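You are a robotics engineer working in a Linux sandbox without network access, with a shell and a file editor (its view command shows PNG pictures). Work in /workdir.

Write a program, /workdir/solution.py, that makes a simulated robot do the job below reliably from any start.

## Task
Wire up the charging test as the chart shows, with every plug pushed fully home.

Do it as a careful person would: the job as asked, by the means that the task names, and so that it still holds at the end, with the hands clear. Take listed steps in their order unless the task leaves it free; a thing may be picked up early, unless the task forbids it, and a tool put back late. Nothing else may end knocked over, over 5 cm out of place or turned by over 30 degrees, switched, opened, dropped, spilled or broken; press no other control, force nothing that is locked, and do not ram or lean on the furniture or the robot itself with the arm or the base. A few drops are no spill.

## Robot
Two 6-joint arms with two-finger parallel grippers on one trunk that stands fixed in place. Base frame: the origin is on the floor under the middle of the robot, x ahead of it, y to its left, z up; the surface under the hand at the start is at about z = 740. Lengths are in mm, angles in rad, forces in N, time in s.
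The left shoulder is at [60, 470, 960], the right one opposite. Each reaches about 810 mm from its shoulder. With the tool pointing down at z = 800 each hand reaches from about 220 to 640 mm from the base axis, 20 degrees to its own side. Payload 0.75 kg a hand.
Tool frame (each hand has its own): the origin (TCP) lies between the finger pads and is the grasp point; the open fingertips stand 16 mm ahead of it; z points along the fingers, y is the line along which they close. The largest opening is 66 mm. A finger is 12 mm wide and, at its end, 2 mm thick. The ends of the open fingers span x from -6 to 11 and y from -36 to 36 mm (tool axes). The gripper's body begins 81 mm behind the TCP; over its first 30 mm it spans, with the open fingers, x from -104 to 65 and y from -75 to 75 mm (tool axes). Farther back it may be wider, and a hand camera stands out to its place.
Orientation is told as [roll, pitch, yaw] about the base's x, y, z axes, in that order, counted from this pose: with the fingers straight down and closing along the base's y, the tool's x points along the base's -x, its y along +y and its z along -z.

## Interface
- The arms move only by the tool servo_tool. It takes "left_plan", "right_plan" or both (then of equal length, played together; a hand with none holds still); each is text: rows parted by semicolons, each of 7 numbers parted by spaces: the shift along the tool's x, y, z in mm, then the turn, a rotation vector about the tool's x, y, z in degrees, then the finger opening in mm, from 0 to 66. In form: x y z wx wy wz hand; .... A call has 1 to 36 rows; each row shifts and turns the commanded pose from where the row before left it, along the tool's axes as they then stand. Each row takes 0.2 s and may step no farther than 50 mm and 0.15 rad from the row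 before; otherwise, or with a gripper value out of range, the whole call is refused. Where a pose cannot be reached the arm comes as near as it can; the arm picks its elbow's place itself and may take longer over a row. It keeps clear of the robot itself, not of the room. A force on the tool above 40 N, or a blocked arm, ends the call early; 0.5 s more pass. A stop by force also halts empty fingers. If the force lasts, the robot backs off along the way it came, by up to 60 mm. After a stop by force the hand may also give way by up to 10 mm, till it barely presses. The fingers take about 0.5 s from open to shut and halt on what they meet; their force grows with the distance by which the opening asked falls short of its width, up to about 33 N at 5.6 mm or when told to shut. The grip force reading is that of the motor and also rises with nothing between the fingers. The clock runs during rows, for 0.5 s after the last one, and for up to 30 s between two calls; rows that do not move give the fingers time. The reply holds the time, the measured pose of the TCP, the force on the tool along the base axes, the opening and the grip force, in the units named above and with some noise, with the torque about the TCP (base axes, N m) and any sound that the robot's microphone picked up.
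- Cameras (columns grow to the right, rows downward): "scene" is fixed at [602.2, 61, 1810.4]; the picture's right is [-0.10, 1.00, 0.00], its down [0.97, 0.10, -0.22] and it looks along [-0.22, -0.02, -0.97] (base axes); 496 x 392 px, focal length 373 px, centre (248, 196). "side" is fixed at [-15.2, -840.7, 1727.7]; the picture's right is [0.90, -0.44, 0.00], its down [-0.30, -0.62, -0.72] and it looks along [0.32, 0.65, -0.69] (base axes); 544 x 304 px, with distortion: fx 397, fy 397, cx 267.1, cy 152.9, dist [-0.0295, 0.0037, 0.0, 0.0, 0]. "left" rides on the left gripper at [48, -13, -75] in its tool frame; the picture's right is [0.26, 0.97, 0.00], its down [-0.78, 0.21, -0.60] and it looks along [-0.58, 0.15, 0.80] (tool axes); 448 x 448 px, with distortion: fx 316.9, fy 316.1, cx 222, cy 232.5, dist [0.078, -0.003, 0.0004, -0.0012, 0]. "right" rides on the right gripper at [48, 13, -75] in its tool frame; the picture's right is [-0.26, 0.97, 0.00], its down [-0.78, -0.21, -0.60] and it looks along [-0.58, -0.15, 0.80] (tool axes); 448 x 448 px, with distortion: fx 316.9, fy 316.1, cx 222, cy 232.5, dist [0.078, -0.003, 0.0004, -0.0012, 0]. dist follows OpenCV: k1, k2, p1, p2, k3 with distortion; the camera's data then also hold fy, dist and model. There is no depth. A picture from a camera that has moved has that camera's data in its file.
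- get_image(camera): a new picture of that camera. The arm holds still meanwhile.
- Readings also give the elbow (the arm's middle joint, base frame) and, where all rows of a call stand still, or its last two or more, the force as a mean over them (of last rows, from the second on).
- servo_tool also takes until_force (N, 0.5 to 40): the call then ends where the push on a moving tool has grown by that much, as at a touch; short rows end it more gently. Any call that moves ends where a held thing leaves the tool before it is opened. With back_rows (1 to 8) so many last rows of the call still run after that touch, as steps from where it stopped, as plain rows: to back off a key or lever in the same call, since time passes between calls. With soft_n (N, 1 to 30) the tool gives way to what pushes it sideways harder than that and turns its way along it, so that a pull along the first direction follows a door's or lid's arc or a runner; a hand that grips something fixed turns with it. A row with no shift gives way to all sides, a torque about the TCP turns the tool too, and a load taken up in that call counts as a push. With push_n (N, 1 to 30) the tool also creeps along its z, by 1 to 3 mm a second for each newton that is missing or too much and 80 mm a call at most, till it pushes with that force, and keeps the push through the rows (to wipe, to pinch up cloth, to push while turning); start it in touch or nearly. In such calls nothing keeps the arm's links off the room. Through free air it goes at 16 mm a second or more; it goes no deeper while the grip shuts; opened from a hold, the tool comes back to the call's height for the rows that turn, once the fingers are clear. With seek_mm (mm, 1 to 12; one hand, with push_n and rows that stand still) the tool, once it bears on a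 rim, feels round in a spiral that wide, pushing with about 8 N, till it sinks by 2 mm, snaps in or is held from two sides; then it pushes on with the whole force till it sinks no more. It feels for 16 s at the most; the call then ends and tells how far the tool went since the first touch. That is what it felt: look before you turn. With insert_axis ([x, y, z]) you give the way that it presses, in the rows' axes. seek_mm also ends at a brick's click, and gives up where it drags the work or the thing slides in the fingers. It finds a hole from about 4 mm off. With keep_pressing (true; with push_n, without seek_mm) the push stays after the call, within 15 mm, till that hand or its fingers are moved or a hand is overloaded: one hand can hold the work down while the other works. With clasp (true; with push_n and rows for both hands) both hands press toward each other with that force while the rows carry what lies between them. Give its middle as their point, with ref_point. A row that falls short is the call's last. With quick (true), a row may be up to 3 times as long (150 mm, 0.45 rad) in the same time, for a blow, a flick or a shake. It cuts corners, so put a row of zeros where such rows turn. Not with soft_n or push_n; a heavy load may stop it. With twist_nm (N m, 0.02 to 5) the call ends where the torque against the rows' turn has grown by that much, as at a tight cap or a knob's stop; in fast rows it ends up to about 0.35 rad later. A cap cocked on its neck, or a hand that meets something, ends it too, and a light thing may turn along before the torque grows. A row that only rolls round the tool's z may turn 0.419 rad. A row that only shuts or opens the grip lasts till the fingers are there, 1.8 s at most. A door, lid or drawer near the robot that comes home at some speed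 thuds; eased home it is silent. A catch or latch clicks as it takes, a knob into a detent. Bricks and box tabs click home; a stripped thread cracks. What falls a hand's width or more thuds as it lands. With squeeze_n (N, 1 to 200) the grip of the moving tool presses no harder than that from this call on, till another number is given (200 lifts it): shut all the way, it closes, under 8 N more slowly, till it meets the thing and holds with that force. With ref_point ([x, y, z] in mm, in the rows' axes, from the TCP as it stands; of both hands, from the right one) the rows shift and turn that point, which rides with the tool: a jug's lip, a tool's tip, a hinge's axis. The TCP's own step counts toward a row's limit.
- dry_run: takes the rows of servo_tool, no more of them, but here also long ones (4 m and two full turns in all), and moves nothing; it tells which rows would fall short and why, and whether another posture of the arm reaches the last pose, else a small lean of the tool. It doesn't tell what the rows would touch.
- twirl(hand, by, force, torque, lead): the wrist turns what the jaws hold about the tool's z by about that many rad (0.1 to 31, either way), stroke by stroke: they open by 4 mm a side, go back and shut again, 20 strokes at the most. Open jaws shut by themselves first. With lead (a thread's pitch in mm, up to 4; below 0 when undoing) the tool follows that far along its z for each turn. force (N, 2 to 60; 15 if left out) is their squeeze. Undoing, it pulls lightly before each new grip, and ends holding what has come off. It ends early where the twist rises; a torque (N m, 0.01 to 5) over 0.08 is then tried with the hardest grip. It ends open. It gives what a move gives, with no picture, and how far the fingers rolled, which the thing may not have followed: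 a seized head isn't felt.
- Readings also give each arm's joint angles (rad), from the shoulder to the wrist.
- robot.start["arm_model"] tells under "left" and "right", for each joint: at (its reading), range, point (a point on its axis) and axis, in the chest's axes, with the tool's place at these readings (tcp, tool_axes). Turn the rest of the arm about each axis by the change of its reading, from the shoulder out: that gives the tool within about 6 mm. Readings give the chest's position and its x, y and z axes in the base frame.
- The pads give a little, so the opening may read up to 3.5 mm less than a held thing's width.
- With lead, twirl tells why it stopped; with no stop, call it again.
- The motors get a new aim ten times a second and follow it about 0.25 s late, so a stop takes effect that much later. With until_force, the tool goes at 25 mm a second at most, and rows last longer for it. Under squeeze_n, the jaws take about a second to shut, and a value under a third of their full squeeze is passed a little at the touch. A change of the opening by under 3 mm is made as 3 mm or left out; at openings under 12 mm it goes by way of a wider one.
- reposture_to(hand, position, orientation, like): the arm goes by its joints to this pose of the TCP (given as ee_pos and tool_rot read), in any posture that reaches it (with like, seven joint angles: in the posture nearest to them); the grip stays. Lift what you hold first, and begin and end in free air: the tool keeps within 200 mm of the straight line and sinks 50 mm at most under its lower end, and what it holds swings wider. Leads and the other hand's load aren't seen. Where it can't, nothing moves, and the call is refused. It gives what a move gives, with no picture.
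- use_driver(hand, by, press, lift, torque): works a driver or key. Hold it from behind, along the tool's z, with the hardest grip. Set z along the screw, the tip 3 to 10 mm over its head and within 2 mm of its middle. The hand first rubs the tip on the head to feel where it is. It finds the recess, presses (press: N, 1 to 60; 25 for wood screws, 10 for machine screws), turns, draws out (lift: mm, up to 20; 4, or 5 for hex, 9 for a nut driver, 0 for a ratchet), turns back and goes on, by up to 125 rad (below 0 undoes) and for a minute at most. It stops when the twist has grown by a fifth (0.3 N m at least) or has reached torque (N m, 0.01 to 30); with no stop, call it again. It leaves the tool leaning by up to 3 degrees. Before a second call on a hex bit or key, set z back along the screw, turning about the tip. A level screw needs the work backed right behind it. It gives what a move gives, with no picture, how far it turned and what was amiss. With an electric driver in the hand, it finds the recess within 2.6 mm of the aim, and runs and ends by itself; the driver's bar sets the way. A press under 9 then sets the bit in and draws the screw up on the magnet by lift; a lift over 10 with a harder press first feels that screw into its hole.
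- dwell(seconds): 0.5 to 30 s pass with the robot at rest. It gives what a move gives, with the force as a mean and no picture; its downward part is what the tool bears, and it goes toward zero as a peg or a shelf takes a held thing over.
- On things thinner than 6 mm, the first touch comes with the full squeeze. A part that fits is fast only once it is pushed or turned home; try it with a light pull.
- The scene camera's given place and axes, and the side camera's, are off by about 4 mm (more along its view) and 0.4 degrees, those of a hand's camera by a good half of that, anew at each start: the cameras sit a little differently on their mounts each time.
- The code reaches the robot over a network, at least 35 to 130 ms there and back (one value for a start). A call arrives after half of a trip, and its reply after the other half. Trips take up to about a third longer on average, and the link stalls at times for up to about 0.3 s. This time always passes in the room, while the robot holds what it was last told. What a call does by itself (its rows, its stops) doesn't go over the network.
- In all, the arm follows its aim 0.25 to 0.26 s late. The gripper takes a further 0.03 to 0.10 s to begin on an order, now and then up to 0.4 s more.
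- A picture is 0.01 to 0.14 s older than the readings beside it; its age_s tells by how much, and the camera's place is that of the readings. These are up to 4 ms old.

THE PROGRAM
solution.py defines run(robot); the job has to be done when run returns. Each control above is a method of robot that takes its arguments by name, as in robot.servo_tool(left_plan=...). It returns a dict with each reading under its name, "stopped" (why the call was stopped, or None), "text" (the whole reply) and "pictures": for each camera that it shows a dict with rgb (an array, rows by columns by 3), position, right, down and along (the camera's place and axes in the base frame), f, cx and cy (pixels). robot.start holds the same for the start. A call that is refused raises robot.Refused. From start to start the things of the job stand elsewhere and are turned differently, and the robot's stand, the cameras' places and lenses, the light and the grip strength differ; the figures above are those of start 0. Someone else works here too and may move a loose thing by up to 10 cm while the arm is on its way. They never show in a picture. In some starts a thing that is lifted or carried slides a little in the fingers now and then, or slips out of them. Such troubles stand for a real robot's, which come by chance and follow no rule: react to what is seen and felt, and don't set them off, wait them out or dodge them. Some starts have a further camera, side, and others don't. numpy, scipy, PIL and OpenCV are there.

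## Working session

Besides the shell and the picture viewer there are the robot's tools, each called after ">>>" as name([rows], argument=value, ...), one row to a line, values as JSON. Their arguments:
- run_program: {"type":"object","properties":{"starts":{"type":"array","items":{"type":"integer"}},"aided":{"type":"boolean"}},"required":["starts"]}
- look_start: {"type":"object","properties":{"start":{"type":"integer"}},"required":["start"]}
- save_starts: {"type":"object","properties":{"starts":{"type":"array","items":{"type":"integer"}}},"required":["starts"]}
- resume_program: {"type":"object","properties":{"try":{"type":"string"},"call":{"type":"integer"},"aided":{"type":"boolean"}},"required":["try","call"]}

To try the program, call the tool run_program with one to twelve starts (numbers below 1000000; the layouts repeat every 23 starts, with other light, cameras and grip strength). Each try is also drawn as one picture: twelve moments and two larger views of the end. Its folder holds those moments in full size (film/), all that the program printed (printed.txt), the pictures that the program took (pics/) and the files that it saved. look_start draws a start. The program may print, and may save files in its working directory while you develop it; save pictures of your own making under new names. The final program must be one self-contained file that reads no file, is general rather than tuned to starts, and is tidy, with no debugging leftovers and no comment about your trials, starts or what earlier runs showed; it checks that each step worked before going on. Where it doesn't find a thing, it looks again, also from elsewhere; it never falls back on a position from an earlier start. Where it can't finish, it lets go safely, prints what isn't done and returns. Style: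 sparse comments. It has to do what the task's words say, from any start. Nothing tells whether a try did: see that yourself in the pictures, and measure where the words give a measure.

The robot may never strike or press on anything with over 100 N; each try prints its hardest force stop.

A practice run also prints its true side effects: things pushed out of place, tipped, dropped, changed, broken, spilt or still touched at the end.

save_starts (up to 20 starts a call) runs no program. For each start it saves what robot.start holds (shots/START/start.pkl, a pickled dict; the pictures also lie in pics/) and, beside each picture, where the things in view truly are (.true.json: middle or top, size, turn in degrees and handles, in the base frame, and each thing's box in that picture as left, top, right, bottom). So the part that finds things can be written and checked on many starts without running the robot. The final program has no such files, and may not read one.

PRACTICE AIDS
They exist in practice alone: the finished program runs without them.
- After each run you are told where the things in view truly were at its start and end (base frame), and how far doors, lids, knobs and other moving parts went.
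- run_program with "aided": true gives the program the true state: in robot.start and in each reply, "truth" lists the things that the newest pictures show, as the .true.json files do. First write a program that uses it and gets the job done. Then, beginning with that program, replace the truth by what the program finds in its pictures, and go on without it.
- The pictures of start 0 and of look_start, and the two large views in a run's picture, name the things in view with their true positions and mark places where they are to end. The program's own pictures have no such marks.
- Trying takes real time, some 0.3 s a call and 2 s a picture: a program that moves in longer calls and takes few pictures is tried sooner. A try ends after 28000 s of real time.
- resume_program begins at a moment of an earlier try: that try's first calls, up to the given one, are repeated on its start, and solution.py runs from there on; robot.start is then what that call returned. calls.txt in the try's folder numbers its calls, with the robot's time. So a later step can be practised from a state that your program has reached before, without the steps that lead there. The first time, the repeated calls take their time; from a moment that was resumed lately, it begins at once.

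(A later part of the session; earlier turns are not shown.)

```bash
cd /workdir && cat src/f_job.py
```

```text
# ---------------------------------------------------------------- the job

EXTRA_MOVE = 5.0
Move = collections.namedtuple("Move", "cost way via landing socket home")


def twisted(link):
    """Whether a lead's ends have to change sides for this link, which puts a loop into its cord."""
    return SOCKETS[link[0]][1] < SOCKETS[link[1]][1]


def hazard(plug, link):
    """How much a finished link's hanging cord would be in the way of taking a plug."""
    ys, (x, y, _) = np.array([SOCKETS[socket][1] for socket in link]), plug.pose[0] - 5 * plug.pose[1][:, 0]
    half = np.ptp(ys) / 2 + 6
    depth = 135 - 0.47 * half
    near = norm(oval(-28, ys.mean(), depth, half, 25, 90, 270) - [x, y]).min()
    inside = norm([min(x + 28, 0) / depth, (y - ys.mean()) / half]) < 1
    return max(math.exp(-(near / 30) ** 2), 0.8 * inside) + (x > -65 and np.abs(ys - y).min() < 35)


def strain(plug, socket, mate):
    """How likely a lead is to roll a loose end over, because its ends lie the wrong way round."""
    crossing = mate.pose[0][1] - plug.pose[0][1] + 45 * (heading(mate.pose[1]) - heading(plug.pose[1]))
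    return (np.clip(50 + crossing * (1 - 2 * LINKS[socket].index(socket)), 0, 160) / 36) ** 2


def schedule(leads, links):
    """For each lead and link that may come first: the least tangling to be expected if they do."""
    places = [np.mean([plug.pose[0][1] for plug in lead]) for lead in leads]
    middles = [np.mean([SOCKETS[socket][1] for socket in link]) for link in links]
    lateness = [twisted(link) * abs(SOCKETS[link[0]][1] - SOCKETS[link[1]][1]) for link in links]

    def trouble(i, k, loose, empty):
        buried = [[hazard(plug, links[k]) for plug in leads[j]] for j in loose]
        return ((places[i] - middles[k]) / 200) ** 2 + 3 * sum(lateness[m] < lateness[k] for m in empty) + \
            sum(0.6 * sum(ends) + 2.5 * min(ends) for ends in buried)

    @functools.lru_cache(None)
    def options(loose, empty):
        return [(min(options(loose - {i}, empty - {k}), default=[0])[0] + trouble(i, k, loose - {i}, empty - {k}), i, k)
                for i, k in itertools.product(loose, empty) if leads[i][0].kind == SOCKETS[links[k][0]][0]]

    return sorted(options(frozenset(range(len(leads))), frozenset(range(len(links)))))


class Planner:
    """Weighs up the moves of one plug: into its socket, or first to a better place on the bench.

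    A lead that is loose at both ends is hoisted clear of the others and let down on a free place.
    """

    def __init__(self, job, plug, socket, cost=0.0):
        self.job, self.cell, self.plug, self.socket, self.cost = job, job.cell, plug, socket, cost
        self.other = next(other for other in LINKS[socket] if other != socket)
        self.finished = [link for link in CHART if set(link) <= self.cell.seated]
        self.surroundings = Surroundings(job.survey, plug, [self.cell.plug_in(s) for s in self.cell.seated if s != plug.socket])
        self.outs = [(0, shifted(plug.pose, -EX * (STAND_OFF + plug.nose)))] if plug.socket else ways_out(plug, self.surroundings)
        self.litter = job.survey.litter(plug, not plug.mate.socket)

    def before(self, socket):
        return shifted(self.cell.plug_in(socket).pose, -EX * 6)

    def crowding(self, plug):
        """What it costs to take a plug from this place later, for the things around it."""
        x, y, _ = place = plug.pose[0] - 5 * plug.pose[1][:, 0]
        return 0.025 * self.litter[Layer.index(place)] + 5 * max((hazard(plug, link) for link in self.finished), default=0) + \
            3 * sum(math.exp(-(norm(place - spoilt) / 30) ** 2) for spoilt in self.job.spoilt) + 99 * (x < -235 or not -470 < y < 400)

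    def stranding(self, plug, socket, turning):
        """What it costs to bring a plug to its socket from about this place, for the arms' reach."""
        costs = []
        for dy, yaw in itertools.product((-18, 18), {-turning, turning}):
            lying = Plug(plug.kind, nudged(plug.pose, np.array([0, dy, 0, 0, 0, yaw])))
            ways = find_ways(holders(self.cell, [Grasp(lying, tilt) for tilt in (48, 40, 24)]), self.before(socket))
            costs.append(next((way.cost for way in ways if way.route()), 2 * EXTRA_MOVE))
        return np.mean(costs)

    def landings(self, way, home):
        """Places for the lead's other end, the cheapest first, apart from reach."""
        if self.plug.mate.socket:
            return [(0.0, None)]
        side = 1 if self.plug.curl() < 3 * LINKS[self.socket].index(self.socket) - 1.5 else -1
        found = []
        for back, aside in itertools.product((50, 80, 110, 140, 170), (40, 70, 100, 135, 170)):
            landing = Landing(self.plug.mate.kind, (way.before[0], turn(heading(way.before[1]))), side, back, aside)
            cost = self.crowding(landing.plug) + 6 * math.exp(-(aside / 60) ** 2 - (back / 120) ** 2)
            found.append((cost * (1 if home else 0.4) + 0.004 * norm([back - 100, aside - 110]), landing))
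        return sorted(found, key=lambda option: option[0])

    def holders(self, grasps):
        for grasp in grasps:
            grasp.among(self.surroundings)
            grasp.cost += 4 * sum(norm(grasp.tool()[0] - place) < 6 for place in self.job.botched)
        return holders(self.cell, grasps)

    def cheapest(self, options, goal, home, cost, limit):
        """The cheapest move to a goal, if it stays under the limit."""
        best, ways = None, find_ways([option for option in options if cost + option[1].cost < limit], goal, self.outs)
        for extra, landing in self.landings(ways[0], home) if ways else ():
            way, via = next(((way, via) for way in ways if cost + extra + way.cost < limit and (via := way.route(landing))), (None, None))
            if way and landing and home:
                extra += self.stranding(landing.plug, self.other, 0.2)
            if way and cost + extra + way.cost < limit:
                limit = cost + extra + way.cost
                best = Move(limit, way, via, landing, self.socket, home)
        return best

    def direct(self, limit):
        """The best move that plugs in now."""
        grasps = [Grasp(self.plug, tilt, 0, along, space) for tilt, along, space
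                  in itertools.product((48, 40, 32, 24, 15), (-8, -5, -2, 1, 4), (7, 4.5)) if self.plug.upright()]
        into_phone = SOCKETS[self.socket][2] > 0 and not self.plug.mate.socket
        cost = self.cost + 3 * self.job.tries[self.socket, True] + into_phone
        return self.cheapest(self.holders(grasps), self.before(self.socket), True, cost, limit)

    def spots(self):
        """Places on the bench for the plug, with what they cost apart from reach."""
        plug, mate = self.plug, self.plug.mate
        yaws = (0, -0.6, 0.6, -1.2, 1.2)[:5 if mate.socket else 3]
        for x, y, yaw in itertools.product(range(-80, -221 if mate.socket else -141, -20), range(-420, 421, 30), yaws):
            spot = Plug(plug.kind, (np.array([x, y, plug.half[2]]), turn(yaw)))
            cost = 0.003 * norm(spot.pose[0] - self.before(self.socket)[0])
            if not mate.socket:
                yield cost + self.crowding(spot) + 0.6 * abs(yaw), spot
            elif norm(spot.pose[0] - plug.pose[0]) > 35 and norm(spot.tail() - mate.tail()) < 215:
                yield cost + self.crowding(spot) + strain(spot, self.socket, mate) + 0.3 * abs(wrap(yaw - heading(plug.pose[1]))), spot

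    def staged(self, limit):
        """The best move that lays the plug down elsewhere."""
        plug, shifts = self.plug, self.job.tries[self.socket, False]
        base, best = self.cost + EXTRA_MOVE + 3 * shifts + 3 * (not plug.mate.socket), None
        if base + 1 >= limit:
            return None
        roll = 0 if plug.upright() else (0.6, -0.6)[shifts % 2]
        grasps = [Grasp(plug, *how, roll=roll) for how in itertools.product((40, 24, 10, -10), (0, 1), (-9, -2, 5), (7, 4.5))]
        grasps += [Grasp(plug, tilt, flip, 0, 5.5, steps) for tilt, flip, steps
                   in itertools.product((40, 20, 0), (0, 1), range(6, 40, 3))]
        options = self.holders(grasps)[:36]
        for cost, spot in sorted(self.spots(), key=lambda option: option[0])[:200 if options else 0]:
            if base + cost + options[0][1].cost < limit:
                cost += base + self.stranding(spot, self.socket, 0)
                best = self.cheapest(options, at_height(spot.pose, plug.pose[0][2]), False, cost, limit) or best
                limit = best.cost if best else limit
        return best


class Job:
    def __init__(self, robot):
        self.cell, self.hold, self.survey, self.link = Cell(robot), None, None, None
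        self.stations, self.memory, self.tried, self.straightened = {}, Memory(), set(), set()
        self.failures, self.tries, self.botched, self.spoilt = collections.Counter(), collections.Counter(), [], []

    def calibrate(self):
        """Finds the cameras on the hands, the devices, and how each arm's readings are off."""
        cell = self.cell
        views = {name: View(picture) for name, picture in cell.robot.start["pictures"].items()}
        for attempt in range(4):
            cameras = HANDS if attempt == 2 else set(views) - set(HANDS)
            score, row = max((find_row(views[name], BENCH_Z) for name in cameras), key=lambda found: found[0])
            log("row", score, row)  #D
            if score > 0.2:
                cell.belief = Belief(row)
                for name, arm in cell.arms.items():
                    arm.find_camera(views[name])
                    cell.belief.absorb(cell.frame(arm, views[name]), arm)
                if all(self.calibrate_arm(arm, 0.6 - 0.1 * attempt) for arm in cell.arms.values()):
                    return
            cell.belief = Belief([0, 0, BENCH_Z, 0])
            for arm in cell.arms.values():
                arm.opening = OPEN
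                arm.travel((np.array([300, (330 - 50 * attempt) * arm.side, 260]), lean(0, -0.15 * attempt * arm.side)))
            views = {name: cell.picture(name) for name in views}
        raise Trouble("the devices were not found")

    def calibrate_arm(self, arm, least):
        """Looks at the devices from three sides; tells whether each picture shows that share of their landmarks."""
        cell = self.cell
        cell.take_turn(arm)
        arm.opening = OPEN
        for x, y, z, tilt, yaw in ((-170, 180, 180, 10, 0), (-120, 130, 90, 35, -0.4), (-110, 260, 80, 30, 0.2)):
            pose = np.array([x, y * arm.side, z]), lean(tilt, yaw * arm.side)
            arm.travel(pose, arm.postures(pose)[0])
            view = cell.picture(arm.name)
            if arm.find_camera(view) > 1 or cell.absorb(cell.frame(arm, view), arm) < least:
                log("RECALIBRATE", arm.name)  #D
                return False
        log("calibrated", arm.name, cell.belief.x[:13], np.degrees(cell.belief.x[cell.belief.OFFSET[arm.name]]))  #D
        return True

    def look_around(self, height, span=()):
        """Surveys the bench from above, all of it or only around a span of y, and checks the plugs that are in."""
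        cell, views, self.survey = self.cell, [], None
        if height not in self.stations:
            self.stations[height] = choose_stations(cell, height)
        for arm, pose, y in sorted(self.stations[height], key=lambda station: station[0] is not cell.active):
            if not span or min(span) - 130 < y < max(span) + 130:
                cell.take_turn(arm)
                arm.opening = OPEN
                arm.travel(pose, arm.postures(pose)[0])
                views.append(cell.look(arm))
        self.survey = Survey([Layer(view, cell.solids()) for view in views])
        for socket in sorted(self.tried):
            if not span or min(span) - 45 < SOCKETS[socket][1] < max(span) + 45:
                self.check(socket, views)

    def inspect(self, view, socket):
        """The plug that a picture shows in a socket, how far it stands out, and its skew in degrees; or None."""
        plug = self.cell.plug_in(socket)
        size, pivot = view.focal[0] / norm(plug.pose[0] - view.pose[0]), np.eye(6)
        pivot[1, 5], pivot[2, 4] = -plug.half[0], plug.half[0]
        doubt = pivot @ np.diag(spread([4, 0.5, 0.4], [1, 1.5, 3]) ** 2) @ pivot.T
        poses = [plug.pose, rolled(plug.pose, math.pi / 4)][:1 + (plug.kind == "round")]
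        pose, share = best_fit(view, plug.kind, poses, doubt, (5, 4, 3, 2, 2), int(4 + 4 * size))
        score, axis = contrast(view, plug.kind, pose), pose[1][:, 0]
        out, *aside = self.cell.belief.socket(socket)[0] - pose[0] - axis * plug.half[0]
        skew = math.degrees(norm(axis - plug.pose[1][:, 0]))
        log("  gap", socket, "%.2f %.2f out %.1f skew %.0f" % (share, score, out, skew), np.array(aside))  #D
        self.fitted = pose  #D
        if share > 0.45 and score > 0.3 and norm(aside) < 2.5 and out < plug.nose + 2:
            return Plug(plug.kind, (pose[0], plug.pose[1]), socket=socket), out, skew

    def check(self, socket, views):
        """Has a close look at a socket unless these pictures plainly show it as it is thought to be."""
        corners, seated = plug_corners(SOCKETS[socket][0], self.cell.plug_in(socket).pose, 2), socket in self.cell.seated
        views = sorted(views, key=lambda view: -sharpness(view, corners).min())[:3]
        sightings = filter(None, (self.inspect(view, socket) for view in views if sharpness(view, corners).min() > 0.4))
        limit = 20 if socket in self.straightened else 6
        if seated != any(not seated or out < 2 and skew < limit for _, out, skew in sightings):
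            plug = self.cell.plug_in(socket)
            log("REVISIT", socket)  #D
            for way in find_ways(holders(self.cell, [Grasp(plug, tilt, space=5.5) for tilt in (40, 32, 24, 15)]), plug.pose)[:1]:
                self.approach(way, 36)
                self.verify(way, socket)

    def verify(self, way, socket, heard=False):
        """With the open hand just behind a socket: notes whether its plug is home, and presses it in if not."""
        cell, grasp = self.cell, way.grasp
        for attempt in range(4):
            view = cell.look(way.arm)
            sighting = self.inspect(view, socket)
            snap(view, "after", [plug_outline(view, SOCKETS[socket][0], self.fitted)[0]])  #D
            if not (sighting or heard):
                break
            grasp.plug, out, skew = sighting or (grasp.plug, 0, 0)
            if out < 2 + 1.2 * heard and (skew < 5 or socket in self.straightened):
                cell.seated.add(socket)
                return
            log("REPRESS", socket, attempt)  #D
            cell.seated.discard(socket)
            self.straightened.add(socket)
            self.hold, snaps = pinch(way.arm, grasp), cell.snaps
            if attempt < 2:
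                self.hold.move(self.hold.facing(socket, grasp.plug.nose - out), push=10, ramp=3)
                if cell.snaps == snaps:
                    self.hold.press(socket, inside=True)
            else:
                self.hold.insert(socket)
            heard = cell.snaps > snaps
            self.let_go()
        if socket in cell.seated or attempt:
            cell.seated.discard(socket)
            self.link = LINKS[socket]
            raise Trouble(f"the plug is not in {socket}")

    def find_leads(self, links):
        """The leads of the same colours as those of these links that are not yet wired at both ends."""
        cell, found = self.cell, []
        for kinds in sorted({tuple(SOCKETS[socket][0] for socket in link) for link in links}):
            alike = [link for link in self.open_links() if SOCKETS[link[0]][0] == kinds[0]]
            seated = [cell.plug_in(socket) for link in alike for socket in link if socket in cell.seated]
            found += self.survey.leads(kinds, len(alike), seated, self.memory)
        self.memory.keep(found)
        return found

    def first_end(self):
        """The best move that begins a link."""
        links = self.open_links()
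        leads = [(b, a) if a.kind == b.kind and a.curl() < b.curl() else (a, b) for a, b, _ in self.find_leads(links)]
        plans, best = sorted((cost + 0.6 * self.failures[links[k]], i, k) for cost, i, k in schedule(leads, links)), None
        log("plan", [(round(float(c), 1), int(leads[i][0].pose[0][1]), links[k][0]) for c, i, k in plans[:4]])  #D
        ends = [(plug, socket, cost - plans[0][0]) for cost, i, k in plans[:4] for plug, socket in zip(leads[i], links[k]) if plug.score]
        for (weigh, least), (plug, socket, cost) in itertools.product(((Planner.direct, 0.3), (Planner.staged, 2 * EXTRA_MOVE)), ends):
            if not best or cost + least < best.cost:
                best = weigh(Planner(self, plug, socket, cost), best.cost if best else 60) or best
                log("   option", weigh.__name__, socket, plug.pose[0], best and round(best.cost, 1))  #D
        return best

    def second_end(self):
        """The best move that goes on with a link; if its loose end gives too much trouble, the link is begun anew."""
        first, socket = sorted(self.link, key=lambda socket: socket not in self.cell.seated)
        a, b, margin = next(lead for lead in self.find_leads([self.link]) if first in (lead[0].socket, lead[1].socket))
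        plug, failures, best = a if b.socket else b, self.failures[self.link], None
        if plug.score and (margin > 8 or failures > 1):
            planner = Planner(self, plug, socket)
            best = planner.direct(60) if margin > max(8 - failures, 4) else None
            log("   option direct", best and round(best.cost, 1))  #D
            best = planner.staged(best.cost if best else 60) or best
        if failures and not SOCKETS[first][2]:
            self.spoilt.append(self.memory.laid.get(first, plug.pose[0]))
            best = Planner(self, plug.mate, first, 22 - 4 * failures).direct(best.cost if best else 60) or best
        return best

    def choose(self):
        begun = [link for link in self.open_links() if set(link) & self.cell.seated]
        self.link = min(begun, key=self.failures.__getitem__, default=None)
        move = self.second_end() if begun else self.first_end()
        if not move:
            raise Trouble("no plug was found that can be taken")
        self.link = LINKS[move.socket]
        return move

    def approach(self, way, distance):
        self.cell.take_turn(way.arm)
        way.arm.opening = way.grasp.opening
        way.arm.travel(backed(way.grasp.tool(), distance), way.posture)

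    def pick(self, way):
        """Takes a plug from the bench, slides it clear and lifts it."""
        arm, grasp, plug = way.arm, way.grasp, way.grasp.plug
        log("pick", arm.name, plug.kind, plug.pose[0], round(math.degrees(heading(plug.pose[1]))), grasp.how, "mess %.1f cost %.1f" % (grasp.mess, way.cost), "out", way.out[0] - plug.pose[0], way.posture)  #D
        self.botched.append(grasp.tool()[0])
        self.approach(way, 40)
        view = self.cell.look(arm)
        if not grasp.steps:
            seen = grasp.plug = identify(view, plug.kind, plug.pose[0], heading(plug.pose[1]), 4, 25)
            log("  above %.2f" % seen.score, seen.upright(), show(gap(seen.pose, plug.pose)))  #D
            snap(view, "above", [plug_outline(view, plug.kind, seen.pose)[0]])  #D
            if seen.score < 0.4 or norm(seen.pose[0] - plug.pose[0]) > 12 or seen.upright() != plug.upright():
                self.memory.closer.append((plug, seen if seen.score > 0.6 and seen.near(plug) else Plug(plug.kind, plug.pose, 0.1)))
                raise Trouble("the plug does not lie where it was seen")
        if grasp.steps: snap(view, "above", [plug.cord[:40], [grasp.tool()[0] + grasp.tool()[1] @ PINCH]])  #D
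        self.memory.closer.clear()
        hold = self.hold = pinch(arm, grasp)
        if not grasp.steps and not grasp.width - 2.7 < arm.width < grasp.plug.widest() + 0.5:
            self.let_go()
            raise Trouble("the fingers did not shut on the plug alone")
        if plug.upright() and not grasp.steps:
            hold.look(0.7, [2, 0.5, 2])
        out = shifted(hold.pose(), way.out[0] - plug.pose[0])
        hold.carry(out, at_height(out, LIFT), step=14)
        self.botched.clear()

    def unplug(self, way):
        """Takes a plug out of its socket again and lifts it."""
        log("UNPLUG", way.grasp.plug.socket)  #D
        self.approach(way, 36)
        self.cell.look(way.arm)
        hold = pinch(way.arm, way.grasp)
        hold.pull()
        self.hold, self.failures[self.link] = hold, 0
        hold.carry(at_height(way.out, LIFT), step=14)
        for socket in self.link:
            self.tries[socket, True] = self.tries[socket, False] = 0

    def fetch(self, move):
        """Plugs one plug in, or else moves it to a better place."""
        cell, way, socket, plug = self.cell, move.way, move.socket, move.way.grasp.plug
        log("=====" if move.home else "STAGE", socket, way.goal[0], round(heading(way.goal[1]), 1), "cost %.1f" % move.cost, move.landing and (move.landing.plug.pose[0], round(math.degrees(heading(move.landing.plug.pose[1])))), [p[0] for p in move.via])  #D
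        self.tries[socket, move.home] += 1
        (self.unplug if plug.socket else self.pick)(way)
        self.hold.carry(move.via[0], step=25)
        if move.landing:
            self.hold.carry(move.via[1], step=15, rest=8)
            self.memory.laid[socket] = move.landing.plug.pose[0]
        self.hold.carry(move.via[-1], step=20)
        if not move.home:
            self.hold.lay(way.goal)
            plug.pose, self.hold, self.tries[socket, True] = way.goal, None, 0
            self.failures[self.link] += self.tries[socket, False] > 1
            if plug.mate.socket:
                self.memory.laid[plug.mate.socket] = plug.pose[0]
            return
        snaps = cell.snaps
        self.tried.add(socket)
        self.hold.insert(socket)
        self.let_go()
        plug.pose = cell.plug_in(socket).pose
        self.straightened.discard(socket)
        cell.seated.add(socket)
        self.verify(way, socket, cell.snaps > snaps)
        self.tries[socket, True] = self.tries[socket, False] = self.failures[self.link] = 0
        log("SEATED", socket)  #D

    def let_go(self):
        hold, self.hold = self.hold, None
        hold.release()

    def recover(self):
        """Lays down whatever is held and draws the fingers back; the end of a begun link goes back the way it came."""
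        hold, self.hold = self.hold, None
        if hold and hold.pose()[0][2] > 15 and not hold.lost():
            place, R = hold.pose()
            spot = np.array([min(place[0], -110), place[1], hold.plug.half[2]]), turn(heading(R))
            route = [spot, at_height(spot, LIFT), at_height(spot, place[2])]
            if hold.trail and set(self.link) & self.cell.seated:
                route = hold.trail
            try:
                hold.move(*route[:0:-1], step=15, ramp=3)
                return hold.lay(route[0])
            except Trouble:
                pass
        if hold:
            hold.release()

    def open_links(self):
        return [link for link in CHART if not set(link) <= self.cell.seated]

    def work(self):
        self.calibrate()
        span, setbacks = (), 0
        for _ in range(60):
            if _ > 22: break  #D
            if setbacks > 20:
                break
            try:
                self.look_around((240, 200, 275)[setbacks % 3], span)
                if not self.open_links():
                    break
                pops, move = self.cell.pops, self.choose()
                self.fetch(move)
                begun = move.home and move.landing and self.cell.pops == pops
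                span = (SOCKETS[move.socket][1], move.landing.plug.pose[0][1]) if begun else ()
            except (Trouble, self.cell.robot.Refused) as trouble:
                log("TROUBLE", trouble)  #D
                span, setbacks = (), setbacks + 1
                self.failures[self.link] += 1
                self.recover()
                if setbacks > 7: break  #D


def run(robot):
    job = Job(robot)
    for step in (job.work, job.recover, *(arm.park for arm in job.cell.arms.values())):
        try:
            step()
        except (Trouble, robot.Refused) as trouble:
            print("Stopped:", trouble)
    for link in job.open_links():
        print("Not done: %s to %s" % link)
```

```bash
cd /workdir && cat src/e_hand.py
```

```text
# ---------------------------------------------------------------- handling plugs

LIFT, HOIST, STAND_OFF, CORD = 62.0, 355.0, 28.0, 4.0
AIMS = pairs(0, 0, 0, 0, 0, 1, 0, -1, 1.2, 0, -1.2, 0, 0, 2, 0, -2, 0, 0, 2.2, 0.5, -2.2, 0.5, 0, 0)


class Grasp:
    """The tool's pose in the level frame of a plug that it pinches, on the body or so many steps down the cord.

    A plug that stands on its side is rolled by an angle as it is laid down, so that it falls flat.
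    """

    def __init__(self, plug, tilt, flip=0, along=-2.0, space=7.0, steps=0, roll=0.0):
        R = lean(tilt, math.pi * flip)
        self.pose = np.array([along, 0, 3.9 * abs(math.sin(math.radians(tilt))) - 2.7]) - R @ PINCH, R
        self.plug, self.steps, self.width = plug, steps, CORD if steps else plug.across()
        self.opening, self.roll, self.style, self.mess = self.width + 2 * space, roll, (tilt, flip, steps), 0.0
        self.cost = max(0.08 * (40 - tilt), 0.2 * (tilt - 40)) + flip + 0.15 * abs(along + 2) + 0.3 * (7 - space)
        if steps:
            self.cost += 0.15 * steps + (3 if plug.upright() else 7)
            dx, dy, _ = plug.cord[steps - 2] - plug.cord[steps + 2]
            spot = np.r_[plug.cord[steps, :2], 3.3], turn(math.atan2(dy, dx))
            self.pose = chain(inverse(plug.level()), chain(spot, self.pose))
        self.how = tilt, flip, along, space, steps  #D

    def tool(self):
        return chain(self.plug.level(), self.pose)

    def among(self, surroundings):
        self.mess = surroundings.in_jaws(self.tool(), self.width, self.opening)
        self.cost += 1.5 * self.mess

    def headroom(self, pose):
        """How high the plug may be raised over a pose without tugging at its other end; None if it is too far off."""
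        mate, reach = self.plug.mate, 225 - 2.3 * self.steps
        if not (mate and mate.socket):
            return math.inf
        then, now = (norm(placed(PINCH, chain(p, self.pose))[:2] - mate.tail()[:2]) for p in (pose, self.plug.level()))
        return max(LIFT, SOCKET_Z + math.sqrt(max(reach ** 2 - then ** 2, 0))) if then < max(now + 1, reach) else None

    def fits(self, arm, pose=None):
        """Whether the arm has room to hold the plug so at a pose, by default where it lies."""
        tool = chain(pose or self.plug.level(), self.pose)
        return max(map(arm.links.room, arm.postures(tool))) > 0.06 and arm.cell.clear(arm, tool, self.opening, self.plug.socket)


class Landing:
    """How the hanging end of a hoisted lead comes to lie as the held end is brought down to a pose.

    It is let down behind that pose, on the side to which the cord curls, and then tips over flat.
    """

    def __init__(self, kind, pose, side, back, aside):
        self.aim = placed(np.array([-back, side * aside, 0]), pose)
        place = placed(np.array([-0.9 * back - 8, side * (0.85 * aside - 8), 0]), pose)
        yaw = side * math.radians(10 + 0.42 * back + 0.35 * max(70 - aside, 0))
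        self.plug = Plug(kind, (np.r_[place[:2], PLUGS[kind][0][2]], pose[1] @ turn(yaw)))


class Way:
    """One arm's way to take a plug, slide it out and bring it to a goal, with the wrist bent to one side."""

    def __init__(self, arm, grasp, bend, out, goal):
        self.arm, self.grasp, self.bend, self.out, self.cost = arm, grasp, bend, out, math.inf
        self.goal = rolled(shifted(goal, EZ * 2.5 * abs(grasp.roll)), grasp.roll)
        self.before = shifted(self.goal, -EX * (STAND_OFF + 3) * (goal[0][2] > 20))
        start, lifted = backed(grasp.tool(), 40), self.tools(out, at_height(out, LIFT))
        self.posture = arm.postures(raised(start))[bend]
        ease = self.ease(self.tools(at_height(self.before, LIFT), self.goal))
        ease = ease > 0.06 and min(ease, self.ease([raised(start), start, grasp.tool(), *lifted]))
        if ease > 0.06 and all(grasp.headroom(pose) and grasp.fits(arm, shifted(pose, EZ * z))
                               for z in (0, 15, 30) for pose in (self.goal, out)):
            self.cost = grasp.cost + 20 * max(0, 0.25 - ease)

    def tools(self, *poses):
        return [chain(pose, self.grasp.pose) for pose in poses]

    def ease(self, tools):
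        postures = [self.arm.postures(tool)[self.bend] for tool in tools]
        room = min(map(self.arm.links.room, postures))
        return room if room < 0.06 else min(room, self.arm.ease(tools[1:], postures[0]))

    def carries(self):
        """Routes that keep the cord off the bench as far as its length allows."""
        for top in (150, 105, LIFT):
            yield [at_height(pose, min(top, self.grasp.headroom(self.goal if i else pose))) for i, pose in enumerate((self.out, self.before))]

    def hoists(self, landing):
        """Routes that raise the lead till it hangs, if possible over its other end, and let it down again."""
        x, y, _ = self.grasp.plug.mate.pose[0]
        for share, pitch, yaw in itertools.product((1, 0.6, 0), (0, 0.5), (0, -0.45, 0.45)):
            R = turn(yaw * self.arm.side)
            places = landing.aim[:2] + np.outer([share, 0], [min(x, -130), y] - landing.aim[:2])
            tops = [(np.r_[place, HOIST + 45 * pitch] + R[:, 0] * (55 - 28 * pitch), R @ rod(-EY * pitch)) for place in places]
            yield [*tops, at_height(self.before, 40)]

    def route(self, landing=None):
        """The poses through the air on the first route that the arm can follow, or None."""
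        routes = self.hoists(landing) if landing else self.carries()
        return next((via for via in routes if self.ease(self.tools(at_height(self.out, LIFT), *via, self.goal)) > 0.06), None)


def holders(cell, grasps):
    """The arms and grasps that can take a plug where it lies, the best first."""
    return [(arm, grasp) for grasp in sorted(grasps, key=lambda grasp: grasp.cost) for arm in cell.arms.values() if grasp.fits(arm)]


def find_ways(options, goal, outs=None):
    """A way for each arm, style of grasp and bend of the wrist, the cheapest first; outs are (cost, pose) to lift from."""
    found, done = [], set()
    for arm, grasp in options:
        if (arm, grasp.style) not in done and grasp.headroom(goal) and grasp.fits(arm, goal):
            done.add((arm, grasp.style))
            for bend in (0, 1):
                for extra, out in outs or [(0, grasp.plug.level())]:
                    way = Way(arm, grasp, bend, out, goal)
                    if way.cost < math.inf:
                        way.cost += extra / (1 + grasp.steps / 8)
                        found.append(way)
                        break
    return sorted(found, key=lambda way: way.cost)


def ways_out(plug, surroundings):
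    """Poses to slide a plug to before it is lifted, with a cost for what lies over it there."""
    start, outs = plug.level(), []
    for slide in [0 * EX] + [-unit(start[1][:, 0] + EX * k) * far for k in (0, 1.5) for far in (28, 50, 75)]:
        pose = shifted(start, slide + EZ * 2 * slide.any())
        outs.append((0.6 * surroundings.over(plug, pose) + 0.04 * norm(slide), pose))
    return sorted(outs, key=lambda out: out[0])


class Hold:
    """A plug in a hand; held is its pose in the tool frame."""

    def __init__(self, arm, grasp, held):
        self.cell, self.arm, self.plug, self.width, self.held = arm.cell, arm, grasp.plug, grasp.width, held
        self.reach, self.pops, self.trail = self.plug.half[0] + self.plug.nose, self.cell.pops, []

    def pose(self):
        return chain(self.arm.pose(), self.held)

    def tool(self, pose):
        return chain(pose, inverse(self.held))

    def lost(self):
        return self.arm.width < self.width - 4.5

    def move(self, *poses, **how):
        reply = self.arm.move(*map(self.tool, poses), **how)
        if self.lost():
            raise Trouble("the plug slipped out of the fingers")
        return reply

    def carry(self, *poses, step, rest=1):
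        self.move(*poses, step=step, rest=rest)
        if self.cell.pops > self.pops:
            raise Trouble("another plug was pulled out")
        self.trail += poses

    def look(self, mm=0.0, degrees=()):
        """Finds where the hand is against the devices and, within that play, how the plug lies in the fingers."""
        view, pose = self.cell.frame(self.arm, self.cell.picture(self.arm.name)), self.pose()
        if mm:
            pose = self.refit(view, pose, spread(mm, degrees))
            self.held = chain(inverse(self.arm.pose()), pose)
        view.cover(plug_corners(self.plug.kind, pose), 3)
        self.cell.absorb(view, self.arm)

    def refit(self, view, before, play):
        """The plug's pose within the play or, if that fits badly, after it has turned or slid in the fingers."""
        R, black = np.kron(np.eye(2), before[1]), self.plug.kind == "round"
        pivot, edgewise = placed(PINCH, inverse(self.held)) * EX, math.pi / 4 * (black and self.arm.width > 12.5)
        turns = np.outer(math.atan(self.held[1][1, 2] / self.held[1][1, 1]) + np.array([0, -0.2, 0.2]), EX)
        if black:
            turns = np.outer(np.radians([0, -9, 9, -18, 18, -27, 27]), EY)

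        def fit(sigma, reaches, turns):
            poses = [rolled(chain(before, (pivot - rod(v) @ pivot, rod(v))), edgewise) for v in turns]
            return best_fit(view, self.plug.kind, poses, R @ np.diag(sigma ** 2) @ R.T, reaches)

        pose, share = fit(play, (6, 4, 3, 2, 2), [0 * EX])
        log("   hand %.2f" % share, show(gap(pose, before)), "w", self.arm.width)  #D
        if share < 0.85:
            turned = fit(spread(0.6, [3, 2, 1.5]), (10, 6, 4, 3, 2, 2), turns)
            log("   turned %.2f" % turned[1], show(gap(turned[0], before)))  #D
            if turned[1] > share + 0.1:
                pose, share = turned
        if share < 0.7:
            slid = fit(spread([4, 0.5, 2], [3, 8, 2]), (22, 14, 8, 4, 2, 2), turns)
            log("   wide %.2f" % slid[1], show(gap(slid[0], before)))  #D
            if slid[1] > max(share + 0.2, 0.85 if black and share > 0.35 else 0.55):
                pose, share = slid
        snap(view, "hand", [plug_outline(view, self.plug.kind, pose)[0]])  #D
        if share < 0.35:
            raise Trouble("the plug cannot be made out in the fingers")
        return rolled(pose, -edgewise)

    def facing(self, socket, depth, aside=np.zeros(3)):
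        """The plug's pose with its tip that deep in a socket."""
        return chain(self.cell.belief.socket(socket), (EX * (depth - self.reach) + aside, np.eye(3)))

    def tip(self, socket):
        """Where the tip is in the socket's frame."""
        return chain(inverse(self.cell.belief.socket(socket)), chain(self.pose(), (EX * self.reach, np.eye(3))))[0]

    def back_phone(self, socket, aside):
        """Slides a phone that sits forward in its cradle against the back stop."""
        belief, part = self.cell.belief, SOCKETS[socket][2]
        if part and belief.phones()[part - 1, 0] < -2:
            log("back phone", belief.phones()[part - 1])  #D
            self.move(self.facing(socket, -4, aside))
            self.move(self.facing(socket, 0, aside), step=1.5, push=3, ramp=2)
            belief.x[1 + 3 * part] = 0
            belief.loosen(part, [1.5, 0.5, 0.005])
            self.move(self.facing(socket, 0, aside), step=2.5, push=5, ramp=2)
            log("backed", self.tip(socket))  #D
            self.move(self.facing(socket, -7), step=4, ramp=2)
            self.look()

    def touch(self, socket, aside, depths):
        """Lines the tip up just before the socket and goes on, without a push, till it is held back."""
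        tip = placed(EX * self.reach, self.held)
        self.arm.settle(self.tool(self.facing(socket, -3.5, aside)), tip, 0.7, 3, (0.25, 1, 1))
        log("  lined", self.tip(socket) - aside)  #D
        for depth in depths:
            self.move(self.facing(socket, depth, aside), step=1.2, learn=False)
            log("  touch", depth, self.tip(socket) - aside, self.arm.force)  #D
            if self.tip(socket)[0] - aside[0] < depth - 0.8:
                break

    def rock(self, socket, force):
        """Rolls a stuck plug a little each way under the push; tells whether it then goes on."""
        depth, R = self.tip(socket)[0], self.pose()[1]
        for roll in (0.06, 0.12, -0.06, -0.12):
            self.move(rolled((self.pose()[0] + EX * 0.8, R), roll), push=force)
            log("   rock", roll, self.tip(socket), self.arm.force, show(gap(self.pose(), (EX, R)))[3:])  #D
            if self.tip(socket)[0] > depth + 1.2:
                return True
        return False

    def press(self, socket, inside=False, doubt=False):
        """Pushes harder for as long as the plug goes in; gives the depth of its tip after each push."""
        snaps, depths, rocked = self.cell.snaps, [], self.plug.kind == "round"
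        for force in (10, 15, 19, 23, 27, 31):
            self.move(shifted(self.pose(), EX * 0.8), push=force, ramp=2 if self.arm.load.any() else 2 + force // 8)
            depths.append(self.tip(socket)[0])
            log("   press", force, self.tip(socket), self.arm.force)  #D
            if self.cell.snaps > snaps or depths[-1] < depths[0] - 1:
                break
            if force >= 19 and not inside and depths[-1] < depths[-2] + 0.45:
                begun = depths[-1] > depths[0] + 0.06 * force - 0.25
                if not rocked and (begun or doubt):
                    rocked, begun = True, self.rock(socket, force) or begun
                if not begun or self.cell.snaps > snaps:
                    break
        return depths

    def relax(self):
        if self.arm.load.any():
            self.arm.move(self.arm.pose(), ramp=4)

    def insert(self, socket):
        """Sets the tip on the socket and pushes the plug home; after a miss it backs off and aims anew.

        Pictures tell least about the plug's distance from the camera; the depth at which a miss ends makes up for that.
        """
        beyond, drift, snaps, black = 0.0, np.zeros(3), self.cell.snaps, self.plug.kind == "round"
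        for attempt, aim in enumerate(AIMS):
            if not attempt or black:
                self.move(self.facing(socket, -STAND_OFF), step=25, rest=1)
                self.look(0.5, [1, 2, 1])
            self.move(self.facing(socket, -15), self.facing(socket, -7), step=8)
            self.look(0.3 * (not black), [0.5, 1.5, 0.5])
            tool = self.tool(self.facing(socket, self.plug.nose - 2 + beyond))
            if self.arm.ease([tool]) < 0.02 or not self.cell.clear(self.arm, tool, self.width, socket):
                raise Trouble("the plug sits askew in the fingers")
            sight = placed(EX * self.reach, self.pose()) - self.cell.belief.camera(self.arm)[0]
            spot = np.clip(0.7 * beyond * sight / sight[0], -2.5, 2.5) * [0, 1, 1] + [beyond, *aim]
            aside = spot - drift + [0, 1.1 * self.arm.give()[1] - 0.2, 0.4]
            self.back_phone(socket, aside)
            self.touch(socket, aside, (1.7, 4, 6.5) if attempt else (2, 4.5, 7))
            drift = np.clip(drift + 0.5 * (self.tip(socket) - spot - 0.4 * EY), -2.5, 2.5) * [0, 1, 1]
            log("  tap aim", aside)  #D
            depths = self.press(socket, doubt=attempt % 2)
            self.relax()
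            if self.cell.snaps > snaps or depths[-1] > max(depths[0] + 4, self.plug.nose - 1):
                return
            if abs(depths[-1] - depths[0]) < 1.2:
                beyond += (np.clip(depths[-1] - 1.3, -4, 7) - beyond) / (attempt + 1) ** 0.5
        self.move(self.facing(socket, -STAND_OFF), step=8)
        raise Trouble("the plug does not go in")

    def pull(self):
        """Pulls the plug out of its socket."""
        for force in (12, 15, 18, 22, 27):
            self.move(shifted(self.pose(), -EX * 2), push=-force, ramp=2)
            if self.cell.pops > self.pops or self.tip(self.plug.socket)[0] < -3:
                self.cell.seated.discard(self.plug.socket)
                self.move(self.facing(self.plug.socket, -STAND_OFF), step=12, ramp=2)
                self.pops = self.cell.pops
                return
        self.release()
        raise Trouble("the plug does not come out")

    def release(self):
        """Drops the push, opens the fingers and draws them back."""
        self.relax()
        self.arm.grip(self.width + 11)
        self.arm.move(backed(self.arm.pose(), 36), step=12, rest=1)

    def lay(self, pose):
        self.move(shifted(pose, EZ * 8), step=20)
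        self.move(shifted(pose, EZ * 1.5), step=3)
        self.release()


def pinch(arm, grasp):
    """Closes in along the fingers on a plug that has just been seen, and shuts them."""
    cell, plug, take = arm.cell, grasp.plug, grasp.tool()
    arm.settle(backed(take, 13), within=1.8, tries=3)
    arm.move(shifted(take, EZ * 2.5), step=3)
    arm.settle(shifted(take, EZ * 2.5), within=1.4, tries=2, axes=(1, 1, 0.4))
    arm.move(take, step=1.3, learn=False)
    if placed(PINCH, arm.pose())[2] > placed(PINCH, take)[2] + 1.2 and arm.force[2] < 9:
        arm.move(shifted(take, -EZ * 0.7), learn=False)
    miss, held = np.abs(placed(PINCH, chain(inverse(take), arm.pose())) - PINCH), inverse(grasp.pose)
    if norm(miss * [1, 0.8, 1]) > 5:
        raise Trouble("the fingers did not come down around the plug")
    if not grasp.steps:
        view, R = cell.frame(arm, cell.picture(arm.name)), np.kron(np.eye(2), plug.level()[1])
        doubt = R @ np.diag(spread([1.2, 1.2, 0.7], [1, 0.5, 2]) ** 2) @ R.T
        pose, _, share = fit_plug(view, plug.kind, plug.pose, doubt, (7, 4, 3, 2, 2))
        log("  at miss %.1f share %.2f" % (norm(miss), share), show(gap(pose, plug.pose)), show(gap(arm.pose(), take)), arm.force)  #D
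        snap(view, "at", [plug_outline(view, plug.kind, pose)[0]])  #D
        if share < 0.3:
            raise Trouble("the plug is not between the fingers")
        place, R = chain(inverse(arm.pose()), (pose[0], turn(heading(pose[1]))))
        held = place * [1, 0, 1], rod(EY * unrod(R @ held[1].T)[1]) @ held[1]
    arm.grip(0)
    log("  width", arm.width, grasp.width)  #D
    return Hold(arm, grasp, held)
```

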